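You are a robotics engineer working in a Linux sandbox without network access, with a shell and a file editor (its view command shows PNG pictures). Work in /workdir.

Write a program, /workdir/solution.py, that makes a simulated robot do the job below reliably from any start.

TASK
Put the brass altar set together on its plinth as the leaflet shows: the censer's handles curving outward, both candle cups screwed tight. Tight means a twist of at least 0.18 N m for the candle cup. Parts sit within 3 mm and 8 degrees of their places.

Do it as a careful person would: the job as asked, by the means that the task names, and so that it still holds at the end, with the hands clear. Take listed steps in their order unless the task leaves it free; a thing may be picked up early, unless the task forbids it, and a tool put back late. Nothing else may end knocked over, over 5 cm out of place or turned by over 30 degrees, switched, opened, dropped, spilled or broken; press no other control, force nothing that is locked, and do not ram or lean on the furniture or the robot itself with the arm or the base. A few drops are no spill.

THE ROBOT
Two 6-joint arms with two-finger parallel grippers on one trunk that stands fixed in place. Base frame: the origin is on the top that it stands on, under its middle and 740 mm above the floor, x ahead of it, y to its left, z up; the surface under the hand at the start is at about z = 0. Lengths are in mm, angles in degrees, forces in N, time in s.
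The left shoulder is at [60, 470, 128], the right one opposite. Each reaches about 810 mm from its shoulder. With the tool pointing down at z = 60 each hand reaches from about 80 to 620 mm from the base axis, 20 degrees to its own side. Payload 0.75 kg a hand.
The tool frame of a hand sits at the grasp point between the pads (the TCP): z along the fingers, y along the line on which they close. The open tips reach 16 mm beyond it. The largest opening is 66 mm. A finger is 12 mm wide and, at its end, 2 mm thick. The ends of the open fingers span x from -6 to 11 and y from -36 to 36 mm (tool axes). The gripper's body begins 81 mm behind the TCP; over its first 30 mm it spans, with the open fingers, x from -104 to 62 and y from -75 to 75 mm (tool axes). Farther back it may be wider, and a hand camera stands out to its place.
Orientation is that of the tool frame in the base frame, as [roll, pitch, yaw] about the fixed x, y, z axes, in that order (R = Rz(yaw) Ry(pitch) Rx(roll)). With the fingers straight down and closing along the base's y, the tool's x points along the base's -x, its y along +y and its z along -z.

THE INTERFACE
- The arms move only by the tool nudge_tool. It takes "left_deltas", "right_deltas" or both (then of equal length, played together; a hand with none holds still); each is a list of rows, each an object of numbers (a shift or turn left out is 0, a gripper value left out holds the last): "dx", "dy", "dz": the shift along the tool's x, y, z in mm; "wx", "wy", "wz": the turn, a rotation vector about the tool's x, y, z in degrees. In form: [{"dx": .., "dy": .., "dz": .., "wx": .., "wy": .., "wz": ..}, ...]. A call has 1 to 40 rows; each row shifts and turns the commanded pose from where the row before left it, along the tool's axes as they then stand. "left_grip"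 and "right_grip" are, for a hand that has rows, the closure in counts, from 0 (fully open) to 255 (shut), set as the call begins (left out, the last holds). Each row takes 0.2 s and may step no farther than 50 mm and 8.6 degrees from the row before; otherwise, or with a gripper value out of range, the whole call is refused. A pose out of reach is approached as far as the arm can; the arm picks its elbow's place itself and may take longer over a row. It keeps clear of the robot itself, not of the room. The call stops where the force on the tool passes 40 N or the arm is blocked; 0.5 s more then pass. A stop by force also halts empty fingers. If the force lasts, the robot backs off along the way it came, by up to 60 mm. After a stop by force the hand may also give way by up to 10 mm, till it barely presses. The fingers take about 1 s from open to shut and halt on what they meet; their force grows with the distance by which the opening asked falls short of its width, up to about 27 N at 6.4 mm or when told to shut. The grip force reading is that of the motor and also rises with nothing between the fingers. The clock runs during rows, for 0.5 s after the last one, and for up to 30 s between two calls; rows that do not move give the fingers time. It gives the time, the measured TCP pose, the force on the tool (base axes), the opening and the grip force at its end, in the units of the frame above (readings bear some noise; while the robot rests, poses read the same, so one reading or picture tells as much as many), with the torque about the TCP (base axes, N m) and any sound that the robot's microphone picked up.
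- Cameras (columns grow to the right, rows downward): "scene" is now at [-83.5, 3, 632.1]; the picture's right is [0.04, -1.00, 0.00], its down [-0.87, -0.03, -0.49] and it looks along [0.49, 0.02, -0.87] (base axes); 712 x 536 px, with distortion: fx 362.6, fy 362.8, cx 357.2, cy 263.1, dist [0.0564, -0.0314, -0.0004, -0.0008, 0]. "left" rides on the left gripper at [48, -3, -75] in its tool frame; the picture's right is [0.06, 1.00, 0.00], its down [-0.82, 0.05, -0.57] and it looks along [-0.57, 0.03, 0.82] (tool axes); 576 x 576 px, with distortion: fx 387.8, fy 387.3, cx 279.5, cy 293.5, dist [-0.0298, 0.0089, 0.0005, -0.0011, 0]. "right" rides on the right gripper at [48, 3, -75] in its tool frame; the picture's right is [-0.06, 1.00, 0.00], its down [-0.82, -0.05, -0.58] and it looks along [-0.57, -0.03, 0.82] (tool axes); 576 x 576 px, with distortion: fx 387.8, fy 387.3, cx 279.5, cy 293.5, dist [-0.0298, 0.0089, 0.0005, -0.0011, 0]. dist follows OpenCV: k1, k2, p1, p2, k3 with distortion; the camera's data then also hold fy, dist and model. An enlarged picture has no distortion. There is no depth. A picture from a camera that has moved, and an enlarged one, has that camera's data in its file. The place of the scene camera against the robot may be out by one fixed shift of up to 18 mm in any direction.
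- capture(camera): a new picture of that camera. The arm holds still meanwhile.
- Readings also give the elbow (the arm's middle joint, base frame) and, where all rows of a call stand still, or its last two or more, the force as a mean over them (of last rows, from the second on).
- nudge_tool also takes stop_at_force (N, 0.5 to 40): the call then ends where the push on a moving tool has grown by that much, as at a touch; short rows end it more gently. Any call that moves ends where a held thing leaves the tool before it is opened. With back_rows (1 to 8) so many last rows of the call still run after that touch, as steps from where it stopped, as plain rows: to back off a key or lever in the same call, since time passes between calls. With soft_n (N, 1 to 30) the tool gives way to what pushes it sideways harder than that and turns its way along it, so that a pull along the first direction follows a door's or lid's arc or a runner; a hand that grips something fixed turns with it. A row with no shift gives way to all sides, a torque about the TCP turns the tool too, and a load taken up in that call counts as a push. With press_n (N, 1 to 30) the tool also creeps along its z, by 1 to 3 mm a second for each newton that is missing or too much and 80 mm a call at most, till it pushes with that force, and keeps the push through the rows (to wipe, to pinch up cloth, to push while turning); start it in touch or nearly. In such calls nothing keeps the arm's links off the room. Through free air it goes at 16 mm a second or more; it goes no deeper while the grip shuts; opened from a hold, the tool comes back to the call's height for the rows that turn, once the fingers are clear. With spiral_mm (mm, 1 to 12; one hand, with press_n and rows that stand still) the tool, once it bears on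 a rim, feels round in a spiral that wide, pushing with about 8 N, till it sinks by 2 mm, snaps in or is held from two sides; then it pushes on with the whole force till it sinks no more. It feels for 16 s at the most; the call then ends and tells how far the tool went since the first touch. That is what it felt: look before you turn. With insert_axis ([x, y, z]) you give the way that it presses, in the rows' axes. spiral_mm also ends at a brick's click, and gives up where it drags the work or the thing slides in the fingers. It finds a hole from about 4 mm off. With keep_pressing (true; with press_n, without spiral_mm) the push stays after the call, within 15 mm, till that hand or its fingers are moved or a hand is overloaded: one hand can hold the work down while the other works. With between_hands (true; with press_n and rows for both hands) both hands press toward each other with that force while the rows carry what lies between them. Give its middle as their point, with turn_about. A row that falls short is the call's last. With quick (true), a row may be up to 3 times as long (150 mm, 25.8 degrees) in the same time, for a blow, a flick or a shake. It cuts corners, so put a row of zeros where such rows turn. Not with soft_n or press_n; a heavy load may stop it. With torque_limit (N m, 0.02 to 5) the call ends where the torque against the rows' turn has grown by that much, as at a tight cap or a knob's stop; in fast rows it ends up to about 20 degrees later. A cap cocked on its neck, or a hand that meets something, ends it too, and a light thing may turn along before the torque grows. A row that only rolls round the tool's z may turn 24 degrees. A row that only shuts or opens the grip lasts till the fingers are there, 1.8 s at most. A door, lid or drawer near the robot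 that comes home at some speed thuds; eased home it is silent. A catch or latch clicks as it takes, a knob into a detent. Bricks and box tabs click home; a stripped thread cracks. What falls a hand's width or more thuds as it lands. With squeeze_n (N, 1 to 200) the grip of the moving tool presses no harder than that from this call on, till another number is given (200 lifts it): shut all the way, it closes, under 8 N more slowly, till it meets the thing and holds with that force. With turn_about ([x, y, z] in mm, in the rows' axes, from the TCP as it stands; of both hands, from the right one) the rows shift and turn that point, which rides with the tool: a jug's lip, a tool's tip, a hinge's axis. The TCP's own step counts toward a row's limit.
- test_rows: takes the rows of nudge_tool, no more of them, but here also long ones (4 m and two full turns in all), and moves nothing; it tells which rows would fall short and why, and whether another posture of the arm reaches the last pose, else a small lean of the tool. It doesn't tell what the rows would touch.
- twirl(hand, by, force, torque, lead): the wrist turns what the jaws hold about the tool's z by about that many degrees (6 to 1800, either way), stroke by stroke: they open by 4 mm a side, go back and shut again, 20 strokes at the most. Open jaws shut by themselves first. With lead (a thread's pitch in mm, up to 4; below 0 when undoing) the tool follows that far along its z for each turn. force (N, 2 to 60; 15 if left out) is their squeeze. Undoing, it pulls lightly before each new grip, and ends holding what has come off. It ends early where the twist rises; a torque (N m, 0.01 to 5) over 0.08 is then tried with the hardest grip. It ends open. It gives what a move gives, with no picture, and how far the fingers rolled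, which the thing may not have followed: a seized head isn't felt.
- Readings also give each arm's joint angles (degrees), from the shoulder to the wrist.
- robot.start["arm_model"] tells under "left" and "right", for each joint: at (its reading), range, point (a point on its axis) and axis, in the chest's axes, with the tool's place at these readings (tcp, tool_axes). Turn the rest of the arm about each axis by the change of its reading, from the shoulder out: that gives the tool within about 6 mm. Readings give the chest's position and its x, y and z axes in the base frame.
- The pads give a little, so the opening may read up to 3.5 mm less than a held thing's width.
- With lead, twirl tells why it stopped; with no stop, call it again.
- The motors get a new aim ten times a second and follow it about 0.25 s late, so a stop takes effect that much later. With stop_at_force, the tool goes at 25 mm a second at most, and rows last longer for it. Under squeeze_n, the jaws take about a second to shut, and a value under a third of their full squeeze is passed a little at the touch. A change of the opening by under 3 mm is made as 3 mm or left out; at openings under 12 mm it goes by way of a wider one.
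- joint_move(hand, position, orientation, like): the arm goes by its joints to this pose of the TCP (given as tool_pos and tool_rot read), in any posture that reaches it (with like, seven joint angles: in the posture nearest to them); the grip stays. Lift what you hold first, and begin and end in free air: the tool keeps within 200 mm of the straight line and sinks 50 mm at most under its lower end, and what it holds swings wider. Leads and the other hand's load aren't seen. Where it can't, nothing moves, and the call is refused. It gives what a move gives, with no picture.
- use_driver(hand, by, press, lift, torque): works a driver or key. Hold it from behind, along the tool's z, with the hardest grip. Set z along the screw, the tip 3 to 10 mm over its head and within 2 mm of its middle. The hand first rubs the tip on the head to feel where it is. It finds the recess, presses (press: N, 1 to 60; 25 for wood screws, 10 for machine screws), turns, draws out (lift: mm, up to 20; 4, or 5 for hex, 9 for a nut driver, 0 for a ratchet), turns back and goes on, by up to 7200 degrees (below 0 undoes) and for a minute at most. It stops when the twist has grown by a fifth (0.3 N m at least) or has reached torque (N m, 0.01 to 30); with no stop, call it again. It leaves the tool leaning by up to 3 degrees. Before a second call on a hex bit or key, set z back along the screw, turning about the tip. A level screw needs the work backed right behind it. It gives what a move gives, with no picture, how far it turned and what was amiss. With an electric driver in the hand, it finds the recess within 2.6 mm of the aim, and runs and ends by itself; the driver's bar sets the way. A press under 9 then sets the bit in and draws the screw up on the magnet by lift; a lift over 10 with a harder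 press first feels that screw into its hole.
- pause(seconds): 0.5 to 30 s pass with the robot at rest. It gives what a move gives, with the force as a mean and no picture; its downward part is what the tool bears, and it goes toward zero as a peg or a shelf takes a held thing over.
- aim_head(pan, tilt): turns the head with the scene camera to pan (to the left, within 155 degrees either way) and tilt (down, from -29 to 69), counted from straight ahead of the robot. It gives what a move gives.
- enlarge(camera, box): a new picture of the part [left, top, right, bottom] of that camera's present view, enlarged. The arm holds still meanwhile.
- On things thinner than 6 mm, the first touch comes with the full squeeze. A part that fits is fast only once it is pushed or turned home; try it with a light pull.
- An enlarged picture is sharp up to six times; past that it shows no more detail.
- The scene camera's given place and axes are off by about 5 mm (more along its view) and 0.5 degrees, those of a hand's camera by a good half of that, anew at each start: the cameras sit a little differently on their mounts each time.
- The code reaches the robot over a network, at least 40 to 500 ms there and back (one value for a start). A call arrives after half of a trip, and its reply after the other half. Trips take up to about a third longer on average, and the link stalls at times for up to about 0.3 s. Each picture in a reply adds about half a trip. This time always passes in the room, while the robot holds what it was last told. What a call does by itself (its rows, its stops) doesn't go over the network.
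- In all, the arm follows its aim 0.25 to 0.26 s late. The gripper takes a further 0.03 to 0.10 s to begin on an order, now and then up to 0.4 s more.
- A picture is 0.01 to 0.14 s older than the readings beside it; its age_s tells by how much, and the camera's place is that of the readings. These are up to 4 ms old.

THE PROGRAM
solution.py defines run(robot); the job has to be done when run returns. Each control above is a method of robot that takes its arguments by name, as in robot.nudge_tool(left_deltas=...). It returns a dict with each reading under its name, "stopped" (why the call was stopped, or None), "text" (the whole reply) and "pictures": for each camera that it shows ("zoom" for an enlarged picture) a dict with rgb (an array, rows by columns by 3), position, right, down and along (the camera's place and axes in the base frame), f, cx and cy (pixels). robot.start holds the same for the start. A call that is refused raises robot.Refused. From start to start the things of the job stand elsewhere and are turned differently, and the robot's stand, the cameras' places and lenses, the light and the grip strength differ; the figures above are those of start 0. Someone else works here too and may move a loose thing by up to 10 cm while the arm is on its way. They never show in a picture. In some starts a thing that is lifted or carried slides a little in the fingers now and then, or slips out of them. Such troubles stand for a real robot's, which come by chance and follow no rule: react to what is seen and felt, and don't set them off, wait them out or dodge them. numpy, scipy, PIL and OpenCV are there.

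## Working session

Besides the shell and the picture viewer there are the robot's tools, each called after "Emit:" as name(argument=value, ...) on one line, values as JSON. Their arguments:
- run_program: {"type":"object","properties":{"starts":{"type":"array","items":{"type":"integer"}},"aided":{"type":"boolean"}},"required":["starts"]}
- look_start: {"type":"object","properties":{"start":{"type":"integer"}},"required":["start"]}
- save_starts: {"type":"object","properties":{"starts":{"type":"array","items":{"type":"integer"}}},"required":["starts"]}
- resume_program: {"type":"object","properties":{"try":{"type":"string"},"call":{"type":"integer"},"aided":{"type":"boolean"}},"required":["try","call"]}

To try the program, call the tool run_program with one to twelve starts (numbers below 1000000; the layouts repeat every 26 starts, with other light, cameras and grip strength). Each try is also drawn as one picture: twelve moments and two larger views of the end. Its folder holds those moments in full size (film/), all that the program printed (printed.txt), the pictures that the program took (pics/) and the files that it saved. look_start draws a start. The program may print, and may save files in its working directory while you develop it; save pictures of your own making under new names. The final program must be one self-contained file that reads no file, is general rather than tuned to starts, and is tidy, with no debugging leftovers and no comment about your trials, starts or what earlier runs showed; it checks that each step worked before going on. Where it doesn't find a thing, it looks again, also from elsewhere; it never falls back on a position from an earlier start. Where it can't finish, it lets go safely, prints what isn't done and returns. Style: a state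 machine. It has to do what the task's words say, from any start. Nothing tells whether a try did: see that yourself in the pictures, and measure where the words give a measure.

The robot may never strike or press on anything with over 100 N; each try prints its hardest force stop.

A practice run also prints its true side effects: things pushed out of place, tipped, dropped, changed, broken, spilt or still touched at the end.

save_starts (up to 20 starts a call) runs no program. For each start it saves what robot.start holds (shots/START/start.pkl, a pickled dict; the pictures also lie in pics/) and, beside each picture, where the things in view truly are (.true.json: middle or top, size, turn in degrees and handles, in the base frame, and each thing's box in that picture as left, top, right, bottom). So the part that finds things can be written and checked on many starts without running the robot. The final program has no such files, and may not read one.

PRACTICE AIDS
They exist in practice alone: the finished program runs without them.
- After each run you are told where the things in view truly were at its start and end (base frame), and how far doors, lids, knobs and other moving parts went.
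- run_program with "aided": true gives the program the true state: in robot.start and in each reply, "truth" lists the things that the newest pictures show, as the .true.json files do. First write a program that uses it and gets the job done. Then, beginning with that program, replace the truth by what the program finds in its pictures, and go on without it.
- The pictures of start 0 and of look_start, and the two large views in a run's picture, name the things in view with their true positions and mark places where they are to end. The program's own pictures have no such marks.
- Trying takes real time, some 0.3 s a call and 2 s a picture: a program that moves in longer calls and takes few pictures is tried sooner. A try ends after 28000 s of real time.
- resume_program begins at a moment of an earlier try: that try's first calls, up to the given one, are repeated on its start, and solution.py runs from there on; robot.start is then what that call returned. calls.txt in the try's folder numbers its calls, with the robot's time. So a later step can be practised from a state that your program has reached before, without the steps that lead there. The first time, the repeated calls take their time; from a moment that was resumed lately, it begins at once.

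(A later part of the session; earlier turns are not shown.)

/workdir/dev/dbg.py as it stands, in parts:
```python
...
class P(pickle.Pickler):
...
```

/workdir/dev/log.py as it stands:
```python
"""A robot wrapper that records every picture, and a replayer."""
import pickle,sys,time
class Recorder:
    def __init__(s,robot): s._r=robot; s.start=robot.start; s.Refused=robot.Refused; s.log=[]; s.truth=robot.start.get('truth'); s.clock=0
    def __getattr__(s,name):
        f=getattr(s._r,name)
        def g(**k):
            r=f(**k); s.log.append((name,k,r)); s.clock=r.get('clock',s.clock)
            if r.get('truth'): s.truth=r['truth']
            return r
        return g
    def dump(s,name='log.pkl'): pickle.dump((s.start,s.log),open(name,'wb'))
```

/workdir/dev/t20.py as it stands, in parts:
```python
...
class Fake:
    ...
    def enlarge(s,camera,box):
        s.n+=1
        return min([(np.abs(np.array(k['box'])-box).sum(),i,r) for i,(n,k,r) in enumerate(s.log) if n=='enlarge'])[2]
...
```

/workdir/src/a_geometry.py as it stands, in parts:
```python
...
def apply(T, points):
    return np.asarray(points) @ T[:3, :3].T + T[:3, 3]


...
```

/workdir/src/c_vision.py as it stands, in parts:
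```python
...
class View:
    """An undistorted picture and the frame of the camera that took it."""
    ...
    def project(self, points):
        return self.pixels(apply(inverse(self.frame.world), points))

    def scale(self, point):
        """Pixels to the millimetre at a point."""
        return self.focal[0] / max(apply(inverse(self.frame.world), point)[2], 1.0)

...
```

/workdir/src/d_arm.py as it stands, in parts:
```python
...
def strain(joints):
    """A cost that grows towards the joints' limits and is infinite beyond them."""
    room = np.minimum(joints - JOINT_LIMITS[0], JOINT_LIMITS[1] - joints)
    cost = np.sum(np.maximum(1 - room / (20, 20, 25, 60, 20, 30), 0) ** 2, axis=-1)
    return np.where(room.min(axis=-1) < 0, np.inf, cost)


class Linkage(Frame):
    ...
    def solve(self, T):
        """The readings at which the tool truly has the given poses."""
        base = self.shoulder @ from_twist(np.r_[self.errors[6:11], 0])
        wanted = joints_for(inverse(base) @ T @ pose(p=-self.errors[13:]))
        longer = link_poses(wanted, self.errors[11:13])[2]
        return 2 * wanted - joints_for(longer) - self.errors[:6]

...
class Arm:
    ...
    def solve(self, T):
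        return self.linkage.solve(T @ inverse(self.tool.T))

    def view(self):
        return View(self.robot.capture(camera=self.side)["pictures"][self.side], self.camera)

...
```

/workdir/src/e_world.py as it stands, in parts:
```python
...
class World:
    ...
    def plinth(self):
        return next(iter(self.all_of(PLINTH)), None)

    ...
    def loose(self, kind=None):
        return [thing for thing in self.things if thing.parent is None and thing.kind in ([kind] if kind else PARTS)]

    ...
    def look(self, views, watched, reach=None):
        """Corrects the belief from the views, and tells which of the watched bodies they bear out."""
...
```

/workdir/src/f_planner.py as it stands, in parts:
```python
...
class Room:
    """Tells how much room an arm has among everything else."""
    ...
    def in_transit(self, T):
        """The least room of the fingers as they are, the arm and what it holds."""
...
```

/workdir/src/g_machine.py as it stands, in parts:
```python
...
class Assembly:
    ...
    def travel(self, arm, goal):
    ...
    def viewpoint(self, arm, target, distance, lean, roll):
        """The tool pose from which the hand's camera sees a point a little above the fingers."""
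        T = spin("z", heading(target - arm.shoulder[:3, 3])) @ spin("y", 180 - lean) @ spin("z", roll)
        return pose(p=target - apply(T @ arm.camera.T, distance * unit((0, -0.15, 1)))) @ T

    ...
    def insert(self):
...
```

```bash
cd /workdir; ls runs/011_start0/snap | head -4; cat > solution.py <<'E'
import sys; sys.path.insert(0,'/workdir/dev')
import dbg
from dbg import *
def hook(A):
    w=A.world; arm=w.arms[0]; P=w.plinth.world; s=np.sign(P[1,0])
    for x,y,d,lean,roll in [(135,0,190,-30,0),(135,0,190,-25,90),(135,0,200,10,45),(135,0,230,35,0),(135,0,200,0,-60),(60,0,260,-25,30),(0,0,190,-20,0),(0,0,190,-10,90),(0,0,200,20,45),(0,0,230,40,0),(0,0,330,0,40),(-60,0,260,20,0),(135,0,250,40,0)]:
        goal=A.viewpoint(arm,apply(P,(s*x,y,27)),d,lean,roll)
        if np.isinf(strain(arm.solve(goal))) or Room(w,arm).in_transit(goal)<15: print('skip',x,d,lean,roll); continue
        try: A.travel(arm,goal)
        except Trouble as t: print(t); continue
        v=arm.view(); u=v.project(apply(P,(s*x,y,27))); h=45*v.scale(apply(P,(s*x,y,27)))
        z=View(A.robot.enlarge(camera='left',box=[int(max(0,min(575,k))) for k in np.r_[u-h,u+h]])['pictures']['zoom'],arm.camera)
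        w.look([v,z],[w.plinth]+w.loose())
    raise SystemExit
def run(robot): dbg.run(robot,snap='011*/snap/0043_choose.pkl',hook=hook,quiet=20)
E
```

```text
0000_begin.pkl
0021_calibrate.pkl
0043_choose.pkl
0043_reach.pkl
```

Emit:
resume_program(try="011_start0", call=43)

```text
start 0: the program ran to its end; ended at 129 s after 24 calls; force stops 0; side effects: none; picture: runs/012_start0/film.png
truly, at the start (base frame, mm): altar plinth middle [420.0, 100.0, 15.0], turned -90.0 degrees; censer stand middle [151.0, 304.0, 19.0], turned 72.0 degrees; censer bowl middle [212.0, 77.0, 36.0], turned 46.0 degrees; censer lid middle [416.0, 400.0, 31.0], turned -174.0 degrees; censer handle middle [522.0, -101.0, 6.0], turned 143.0 degrees; candlestick foot middle [538.0, 372.0, 55.0], turned -16.0 degrees; candlestick stem middle [325.0, 80.0, 28.0], turned 75.0 degrees; drip dish middle [69.0, 273.0, 8.0], turned -179.0 degrees; censer handle middle [112.0, -69.0, 6.0], turned 169.0 degrees; candlestick foot middle [265.0, -203.0, 55.0], turned 44.0 degrees; candlestick stem middle [273.0, -77.0, 28.0], turned 18.0 degrees; drip dish middle [257.0, -318.0, 8.0], turned -73.0 degrees; candle cup middle [340.0, 326.0, 13.0], turned -150.0 degrees; candle cup middle [389.0, -239.0, 13.0], turned -123.0 degrees; handle block middle [465.0, -180.0, 12.0], turned -90.0 degrees; altar set leaflet middle [659.0, 61.0, 133.0], turned -90.0 degrees
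truly, at the end (base frame, mm): altar plinth middle [420.0, 100.0, 15.0], turned -90.0 degrees; censer stand middle [151.0, 304.0, 19.0], turned 72.0 degrees; censer bowl middle [212.0, 77.0, 36.0], turned 46.0 degrees; censer lid middle [416.0, 400.0, 31.0], turned -174.0 degrees; censer handle middle [522.0, -101.0, 6.0], turned 143.0 degrees; candlestick foot middle [538.0, 372.0, 55.0], turned -16.0 degrees; candlestick stem middle [325.0, 80.0, 28.0], turned 75.0 degrees; drip dish middle [69.0, 273.0, 8.0], turned -179.0 degrees; censer handle middle [112.0, -69.0, 6.0], turned 169.0 degrees; candlestick foot middle [265.0, -203.0, 55.0], turned 44.0 degrees; candlestick stem middle [273.0, -77.0, 28.0], turned 18.0 degrees; drip dish middle [257.0, -318.0, 8.0], turned -73.0 degrees; candle cup middle [340.0, 326.0, 13.0], turned -150.0 degrees; candle cup middle [389.0, -239.0, 13.0], turned -123.0 degrees; altar set leaflet middle [659.0, 61.0, 133.0], turned -90.0 degrees; handle block middle [465.0, -180.0, 12.0], turned -90.0 degrees
   look 1 s4.1 plinth:99/- cup:75/-
   look 2 s3.9 plinth:67/- bowl:74/- handle:95/- stem:100/- stem:100/- cup:94/-
   look 3 s3.4 plinth:92/- dish:100/- foot:100/- stem:100/- handle:90/- NOT stem cup
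   look 4 s5.6 plinth:93/- foot:81/- cup:86/- NOT handle
   look 5 s2.6 plinth:51/- lid:57/- foot:95/- cup:90/-
skip 60 260 -25 30
skip 0 190 -20 0
skip 0 190 -10 90
   look 6 s2.5 plinth:96/- dish:86/- foot:90/- stem:100/- handle:96/- cup:76/- NOT stem
skip 0 230 40 0
   look 7 s1.3 plinth:99/- bowl:77/- dish:92/- foot:96/- stem:100/- stem:100/- handle:88/- cup:64/-
   look 8 s1.5 plinth:100/- stem:100/- handle:100/- NOT cup
skip 135 250 40 0
```

```bash
cd /workdir; ls; ls src dev runs; wc -l src/*.py
```

```text
dev
old
pics
runs
shots
solution.py
src
start0
dev:
__pycache__
arm1.py
ba.py
ba1.pkl
ba2.pkl
ba2.py
ba3.pkl
dbg.py
fing.pkl
hello.py
kin0.py
log.py
sh.py
shapes0.py
t1.py
t10.py
t11.py
t12.py
t13.py
t14.py
t15.py
t2.py
t20.py
t21.py
t22.py
t3.py
t4.py
t5.py
t6.py
t7.py
t8.py
t9.py
u.py

runs:
003_start2
004_start2
005_start2
006_start2
007_start12
007_start2
007_start3
007_start7
008_start2
009_start11
009_start4
010_start0
011_start0
012_start0

src:
__pycache__
a_geometry.py
b_shapes.py
c_vision.py
d_arm.py
e_world.py
f_planner.py
g_machine.py
  195 src/a_geometry.py
  191 src/b_shapes.py
  422 src/c_vision.py
  217 src/d_arm.py
  228 src/e_world.py
  252 src/f_planner.py
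  235 src/g_machine.py
 1740 total
```

```bash
cd /workdir; cat src/a_geometry.py src/b_shapes.py
```

```text
import copy
import itertools
from collections import namedtuple
from functools import cached_property, partial

import cv2
import numpy as np
from scipy.spatial import KDTree
from scipy.spatial.transform import Rotation


# ---------------------------------------------------------------- poses (mm, degrees)

UP = np.array([0.0, 0.0, 1.0])


def rot(vector):
    """The rotation matrix of a rotation vector."""
    return cv2.Rodrigues(np.radians(np.asarray(vector, float)))[0]


def rotvec(R):
    return np.degrees(Rotation.from_matrix(R).as_rotvec())


def spin(axis, angle):
    """The pose, or poses, turned by the angle about x, y or z."""
    angle = np.radians(angle)
    T = np.zeros(np.shape(angle) + (4, 4))
    i = "xyz".index(axis)
    j, k = (i + 1) % 3, (i + 2) % 3
    T[..., i, i] = T[..., 3, 3] = 1
    T[..., j, j] = T[..., k, k] = np.cos(angle)
    T[..., k, j] = np.sin(angle)
    T[..., j, k] = -T[..., k, j]
    return T


def pose(R=np.eye(3), p=(0, 0, 0)):
    T = np.zeros(np.broadcast_shapes(np.shape(R)[:-2], np.shape(p)[:-1]) + (4, 4))
    T[..., :3, :3], T[..., :3, 3], T[..., 3, 3] = R, p, 1
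    return T


def shift(x=0.0, y=0.0, z=0.0):
    return pose(p=np.stack(np.broadcast_arrays(x, y, z), axis=-1))


def inverse(T):
    R = np.swapaxes(T[..., :3, :3], -1, -2)
    return pose(R, -(R @ T[..., :3, 3:])[..., 0])


def apply(T, points):
    return np.asarray(points) @ T[:3, :3].T + T[:3, 3]


def from_twist(twist):
    return pose(rot(twist[3:]), twist[:3])


def to_twist(T):
    return np.concatenate([T[..., :3, 3], rotvec(T[..., :3, :3])], axis=-1)


def blend(A, B, f):
    """The pose at fraction f of the straight way from A to B."""
    turn = rotvec(A[:3, :3].T @ B[:3, :3])
    return pose(A[:3, :3] @ rot(turn * f), A[:3, 3] + (B[:3, 3] - A[:3, 3]) * f)


def gap(A, B):
    """The distance and the angle between poses."""
    cosine = (np.sum(A[..., :3, :3] * B[..., :3, :3], axis=(-1, -2)) - 1) / 2
    return np.linalg.norm(A[..., :3, 3] - B[..., :3, 3], axis=-1), np.degrees(np.arccos(np.clip(cosine, -1, 1)))


def unit(v):
    v = np.asarray(v, float)
    return v / np.maximum(np.linalg.norm(v, axis=-1, keepdims=True), 1e-12)


def angle_between(a, b):
    return np.degrees(np.arccos(np.clip(np.sum(unit(a) * unit(b), axis=-1), -1, 1)))


def swing(a, b):
    """The smallest rotation that turns direction a into direction b."""
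    return rot(unit(np.cross(a, b)) * angle_between(a, b))


def heading(v):
    return np.degrees(np.arctan2(v[..., 1], v[..., 0]))


def about(point, R):
    """The motion that turns by R about a point."""
    return pose(R, point - R @ point)


def orthonormal(R):
    U, _, Vt = np.linalg.svd(R)
    return U @ Vt


# ---------------------------------------------------------------- meshes

def skin(rings):
    """A closed solid through rings of equally many points, anticlockwise seen from above."""
    rings = np.asarray(rings, float)
    count, n = rings.shape[:2]
    faces = []
    for k in range(count - 1):
        for i in range(n):
            a, b = k * n + i, k * n + (i + 1) % n
            faces += [(a, b, b + n), (a, b + n, a + n)]
    last = (count - 1) * n
    for i in range(1, n - 1):
        faces += [(0, i + 1, i), (last, last + i, last + i + 1)]
    return rings.reshape(-1, 3), np.array(faces)


def stack(sections):
    """A solid through rectangles given as (z, x from, x to, y from, y to)."""
    return skin([[(x1, y1, z), (x0, y1, z), (x0, y0, z), (x1, y0, z)] for z, x0, x1, y0, y1 in sections])


def loft(sections, x=0.0):
    """A solid through rectangles given as (length, width, z), centred at x."""
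    return stack([(z, x - a / 2, x + a / 2, -b / 2, b / 2) for a, b, z in sections])


def slab(length, width, height, radius):
    """A box with rounded edges."""
    arc = np.radians(np.linspace(0, 90, 5))
    around = np.concatenate([arc + k * np.pi / 2 for k in range(4)])
    corners = np.repeat([(1, 1), (-1, 1), (-1, -1), (1, -1)], len(arc), axis=0) * (np.array([length, width]) / 2 - radius)
    lower = [(radius * max(np.sin(a), 0.05), radius * (1 - np.cos(a))) for a in arc]
    profile = lower + [(r, height - z) for r, z in lower[::-1]]
    return skin([np.c_[corners + r * np.c_[np.cos(around), np.sin(around)], np.full(len(around), z)] for r, z in profile])


def lathe(profile, segments=24):
    """A turned solid whose profile is given as (radius, z)."""
    t = np.arange(segments) * 2 * np.pi / segments
    return skin([np.c_[r * np.cos(t), r * np.sin(t), np.full(segments, z)] for r, z in profile])


def tube(profile, segments=24):
    """A turned solid with a bore: its profile is a closed loop."""
    vertices, faces = lathe(profile + profile[:1], segments)
    count = len(profile) * segments
    return vertices[:count], faces[:2 * count] % count


def bent_bar(sides, thickness):
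    """A flat bar in the xz plane through pairs of (outer, inner) points."""
    h = thickness / 2
    return skin([[(a[0], h, a[1]), (b[0], h, b[1]), (b[0], -h, b[1]), (a[0], -h, a[1])] for a, b in sides])


class Mesh:
    """Solids of one material, with what is needed to draw them and to keep clear of them."""

    def __init__(self, material, *solids, spacing=3.0):
        self.material, self.spacing = material, spacing
        offsets = np.cumsum([0] + [len(v) for v, _ in solids])
        self.vertices = np.vstack([v for v, _ in solids])
        self.faces = np.vstack([f + o for (_, f), o in zip(solids, offsets)])
        a, b, c = self.vertices[self.faces.T]
        self.normals = unit(np.cross(b - a, c - a))
        owners = {}
        for k, face in enumerate(self.faces.tolist()):
            for i, j in zip(face, face[1:] + face[:1]):
                owners.setdefault((min(i, j), max(i, j)), []).append(k)
        edges, sides = np.array(list(owners)), np.array(list(owners.values()))
        bend = np.sum(self.normals[sides[:, 0]] * self.normals[sides[:, 1]], axis=1)
        keep = bend < 0.9999
        self.edges, self.sides, self.creased = edges[keep], sides[keep], bend[keep] < 0.88
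        self.low, self.high = self.vertices.min(0), self.vertices.max(0)
        self.middle = (self.low + self.high) / 2
        self.radius = np.linalg.norm(self.vertices - self.middle, axis=1).max()

    @cached_property
    def cloud(self):
        """Points that cover the surface about a spacing apart."""
        points = []
        for corners in self.vertices[self.faces]:
            lengths = np.linalg.norm(corners - np.roll(corners, 1, axis=0), axis=1)
            a, b, tip = np.roll(corners, 1 - lengths.argmin(), axis=0)
            u, v = (np.linspace(0, 1, int(1.5 * n / self.spacing) + 2) for n in (lengths.min(), lengths.max()))
            base = a + (b - a) * u[:, None]
            points.append((base + (tip - base) * v[:, None, None]).reshape(-1, 3))
        points = np.vstack(points)
        return points[np.unique(np.floor(points / self.spacing), axis=0, return_index=True)[1]]
from a_geometry import *


# ---------------------------------------------------------------- the gripper

FULL_OPENING = 66.0
FINGERTIP = 16.0
PINCH = np.array([2.5, 0.0, 10.0])
# Sections of a finger, with y counted from its pad, and the boxes of the hand, as (z, x, x, y, y).
FINGER_SECTIONS = np.array([(-72, -19, 19, 6, 26), (-52, -27, 28, 5.5, 26), (-32, -19.7, 17.3, 4.9, 23.2),
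                            (-5, -9.8, 12.05, 2.1, 11), (FINGERTIP, -2.1, 7.9, 0, 1.5)])
HAND_BOXES = np.array([[(z, x0, x1, -y, y) for z in span] for span, x0, x1, y in [
    ((-105, -72), -20, 20, 75), ((-135, -80), -42, 32, 35), ((-95, -68), 36, 63, 16),
    ((-143, -91), -119, -40, 26), ((-200, -135), -36, 36, 36)]], float)
BOTH_FINGERS = FINGER_SECTIONS, FINGER_SECTIONS[:, [0, 1, 2, 4, 3]] * (1, 1, 1, -1, -1)
FINGER_ROOTS = [Mesh("black", stack(sections[:3]), spacing=5) for sections in BOTH_FINGERS]
FINGER_ENDS = [Mesh("black", stack(sections[2:])) for sections in BOTH_FINGERS]
HAND = Mesh("black", *map(stack, HAND_BOXES), spacing=8)


def opening_for(width):
    return min(width + 14, FULL_OPENING)


def finger_distances(points, closed, opened):
    """How far points in tool axes lie from the room that the fingers sweep between two openings."""
    x, y, z = points[..., 0], np.abs(points[..., 1]), points[..., 2]
    x0, x1, y0, y1 = (np.interp(z, FINGER_SECTIONS[:, 0], column) for column in FINGER_SECTIONS.T[1:])
    return box_distances(np.maximum(x0 - x, x - x1), np.maximum(closed / 2 + y0 - y, y - opened / 2 - y1),
                         np.maximum(FINGER_SECTIONS[0, 0] - z, z - FINGERTIP))


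def hand_distances(points):
    """How far points in tool axes lie from the gripper's body."""
    x, y, z = points[..., 0], np.abs(points[..., 1]), points[..., 2]
    return np.min([box_distances(np.maximum(x0 - x, x - x1), y - y1, np.maximum(z0 - z, z - z1))
                   for (z0, x0, x1, _, y1), (z1, *_) in HAND_BOXES], axis=0)


def box_distances(*beyond):
    """The signed distance from a box, given how far a point lies beyond its faces on each axis."""
    return np.sqrt(sum(np.maximum(d, 0) ** 2 for d in beyond)) + np.minimum(np.max(beyond, axis=0), 0)


# ---------------------------------------------------------------- the things on the table

FRAME_PITCH = 135.0
LUG_PITCH = 59.4


def plinth_frame(x, length):
    return loft([(length + 11.4, 63.4, 24), (length + 11.4, 63.4, 30), (length + 5, 57, 30),
                 (length + 1, 53, 28), (length + 1, 53, 24.01)], x)


def socket(x, outer, bottom, top, inner, depth):
    return loft([(outer, outer, bottom), (outer, outer, top), (inner + 2.4, inner + 2.4, top),
                 (inner, inner, top - 1.2), (inner, inner, top - depth)], x)


# Where and along which line the fingers close, on what width, at what cost, and how far their tips pass the point.
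Pinch = namedtuple("Pinch", "point closing width cost overlap", defaults=(0, 6))
Grasps = namedtuple("Grasps", "poses widths costs")
Handovers = namedtuple("Handovers", "gives takes turns costs")
X_AXIS, Y_AXIS = (1, 0, 0), (0, 1, 0)
UPRIGHT, UPSIDE_DOWN = np.eye(4), spin("y", 180)


class Kind:
    """A kind of thing: its shape, its symmetry, where it can be pinched and how it can lie."""

    def __init__(self, name, count, mesh, symmetry, pinches=(), steady=(UPRIGHT,), fallen=()):
        self.name, self.count, self.mesh, self.pinches = name, count, mesh, pinches
        self.round = symmetry is None
        self.copies = spin("z", np.linspace(0, 360, symmetry or 24, endpoint=False))
        self.steady, self.fallen = ([self.settled(T) for T in rests] for rests in (steady, fallen))

    def settled(self, T):
        """The thing turned as in T and lying on the table with its middle over the origin."""
        x, y, _ = apply(T, self.mesh.middle)
        return shift(-x, -y, -apply(T, self.mesh.vertices)[:, 2].min()) @ T

    @cached_property
    def grasps(self):
        """The tool poses, in the part's frame, that the open hand can reach and at which only the pads touch it."""
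        found = []
        for pinch, side, angle in itertools.product(self.pinches, (1, -1), range(0, 360, 10)):
            y = side * unit(pinch.closing)
            z = rot(y * angle) @ unit(np.cross(y, np.cross(y, UP)))
            T = pose(np.array([np.cross(y, z), y, z]).T, pinch.point) @ shift(-PINCH[0], 0, pinch.overlap - FINGERTIP)
            points, opened = apply(inverse(T), self.mesh.cloud), opening_for(pinch.width)
            if (finger_distances(points, pinch.width, pinch.width).min() > -0.3 and hand_distances(points).min() > 10
                    and all(finger_distances(points + back * UP, opened, opened).min() > 2.5 for back in (10, 25, 45))):
                found.append((T, pinch.width, pinch.cost))
        return Grasps(*map(np.array, zip(*found)))

    @cached_property
    def handovers(self):
        """Pairs of grasps, the second from above, that two hands can have at once, with the part's turn between."""
        poses, widths, _ = self.grasps
        turns = spin("z", [90, 270]) if self.round else self.copies
        found = []
        for give, take, turn in itertools.product(range(len(poses)), np.flatnonzero(poses[:, 2, 2] < -0.8), turns):
            T = inverse(poses[take]) @ inverse(turn) @ poses[give]
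            if abs(T[1, 1]) < 0.1 and T[2, 2] < 0.2 and (give + take) % 2 == 0:
                fingers = np.vstack([mesh.cloud + (0, sign * y / 2, 0) for y in (widths[give], opening_for(widths[give]))
                                     for mesh, sign in zip(FINGER_ENDS + FINGER_ROOTS, (1, -1, 1, -1))])
                fingers, hand = apply(T, fingers[::3]), apply(T, HAND.cloud[::3])
                room = finger_distances(np.vstack([fingers, hand]), widths[take], opening_for(widths[take])).min()
                if room > 5 and min(hand_distances(hand).min() - 15, hand_distances(fingers).min()) > 15:
                    found.append((give, take, turn, 5 / room))
        return Handovers(*map(np.array, zip(*found))) if found else None


PLINTH = Kind("plinth", 1, Mesh(
    "red wood", slab(370, 110, 24, 2.5), plinth_frame(-FRAME_PITCH, 52), plinth_frame(0, 72),
    plinth_frame(FRAME_PITCH, 52), spacing=4), 2)

BLOCK = Kind("handle block", 1, Mesh(
    "light wood", slab(110, 50, 10, 1), *(socket(x, 20.4, 10, 24, 9.9, 13) for x in (-28.2, 28.2))), 2)

LEAFLET = Kind("leaflet", 1, Mesh(
    "paper", stack([(0, -210, 210, -96, 96), (265, -210, 210, -76, -72)]), spacing=12), 1)

FOOT = Kind("candlestick foot", 2, Mesh(
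    "brass", loft([(52, 52, 0), (52, 52, 16)]), lathe([(24.1, 16), (21.6, 20.6), (10.7, 28), (9.1, 33.5)], 32),
    lathe([(2.95, 33.5), (2.95, 107.8), (1.75, 109)], 16)),
    4, [Pinch((0, 0, 48), Y_AXIS, 6), Pinch((0, 0, 48), (1, 1, 0), 6, 0.1)],
    [UPRIGHT], [spin("y", 90), spin("y", 104.6)])

STAND = Kind("censer stand", 1, Mesh(
    "brass", loft([(72, 52, 0), (72, 52, 15.5), (48, 36, 26), (48, 36, 38), (40.2, 28.2, 38), (37.2, 25.2, 36.5),
                   (37.2, 25.2, 26)])),
    2, [Pinch((0, 0, 33), Y_AXIS, 36), Pinch((0, 0, 33), X_AXIS, 48, 0.3), Pinch((0, 0, 8), Y_AXIS, 52, 1)],
    [UPRIGHT], [UPSIDE_DOWN, spin("x", 90), spin("y", 90)])

BOWL = Kind("censer bowl", 1, Mesh(
    "brass", loft([(36, 24, 0), (36, 24, 12), (48, 35, 12), (80, 51, 22), (94, 56, 35), (94.4, 56.2, 72),
                   (89.6, 51.4, 72), (89.2, 51.2, 34)]),
    *(socket(x, 16.2, 34.7, 54, 9.6, 16) for x in (-LUG_PITCH, LUG_PITCH)),
    *(loft([(8, 12, 36), (8, 12, 50)], x) for x in (-48, 48))),
    2, [Pinch((0, 0, 58), Y_AXIS, 56)],
    [UPRIGHT], [UPSIDE_DOWN, spin("x", 90)])

LID = Kind("censer lid", 1, Mesh(
    "brass", loft([(85, 48, 0), (85, 48, 9), (96, 58, 9), (96, 58, 9.5), (60, 36.5, 23.2), (21, 20, 29.4)]),
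    lathe([(5.75, 29.4), (5.75, 35.5), (9.3, 39.3), (9.55, 48.2), (0.3, 61)])),
    2, [Pinch((0, 0, 44), rot(UP * a) @ Y_AXIS, 19) for a in (0, 45, 90, 135)],
    [UPRIGHT], [spin("x", 151), spin("y", 133)])

HANDLE = Kind("censer handle", 2, Mesh(
    "brass", loft([(9, 9, 0), (9, 9, 16)]),
    bent_bar([((5.5, 16), (-5.5, 16)), ((5.8, 46), (-5.4, 49.2)), ((19, 60), (10.4, 66.9)), ((25.8, 60.4), (24.6, 68))], 12)),
    1, [Pinch((0, 0, 26), X_AXIS, 11.5, overlap=4), Pinch((4, 0, 53), Y_AXIS, 12)],
    [spin("x", 90), spin("x", -90)], [])

STEM = Kind("candlestick stem", 2, Mesh(
    "brass", tube([(4.35, 0), (10.5, 0), (10.2, 3.8), (8, 8), (11.7, 18), (12.7, 28), (11.7, 38), (8, 48),
                   (10.2, 52.2), (10.5, 56), (4.35, 56), (3.45, 55.1), (3.45, 0.9)])),
    None, [Pinch((0, 0, 29), Y_AXIS, 25.3)],
    [UPRIGHT], [spin("y", 94)])

DISH = Kind("drip dish", 2, Mesh(
    "brass", tube([(4.25, 0), (10, 0), (10, 5), (29, 5), (29, 16), (26.6, 16), (26.6, 7.3), (3.25, 7.3), (3.25, 1)], 40)),
    None, [Pinch((0, 0, 11), Y_AXIS, 58)],
    [UPRIGHT], [UPSIDE_DOWN])

CUP = Kind("candle cup", 2, Mesh(
    "brass", lathe([(3.2, 12), (3.2, 1.1), (4.3, 0), (8.9, 0), (8.9, 13), (13.3, 18), (13.3, 36), (10.4, 36), (10.4, 20)])),
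    None, [Pinch((0, 0, 26), Y_AXIS, 26.6)],
    [spin("y", 76), UPRIGHT], [UPSIDE_DOWN, spin("y", 90)])

# A place takes one part of a kind. Its seat is given in the frame of the place that bears it
# (None for the plinth), and the part enters it from above over the given depth.
Place = namedtuple("Place", "kind bearer seat depth")
PLACES = {
    "first foot": Place(FOOT, None, shift(-FRAME_PITCH, 0, 24), 6),
    "second foot": Place(FOOT, None, shift(FRAME_PITCH, 0, 24), 6),
    "stand": Place(STAND, None, shift(z=24), 6),
    "bowl": Place(BOWL, "stand", shift(z=26), 12),
    "lid": Place(LID, "bowl", shift(z=63), 9),
    "first handle": Place(HANDLE, "bowl", shift(-LUG_PITCH, 0, 38) @ spin("z", 180), 16),
    "second handle": Place(HANDLE, "bowl", shift(LUG_PITCH, 0, 38), 16),
    "first stem": Place(STEM, "first foot", shift(z=33.5), 75.5),
    "second stem": Place(STEM, "second foot", shift(z=33.5), 75.5),
    "first dish": Place(DISH, "first foot", shift(z=89.5), 19.5),
    "second dish": Place(DISH, "second foot", shift(z=89.5), 19.5),
    "first cup": Place(CUP, "first foot", shift(z=96.8), 12.2),
    "second cup": Place(CUP, "second foot", shift(z=96.8), 12.2),
}
PARTS = [FOOT, STAND, BOWL, LID, HANDLE, STEM, DISH, CUP]
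```

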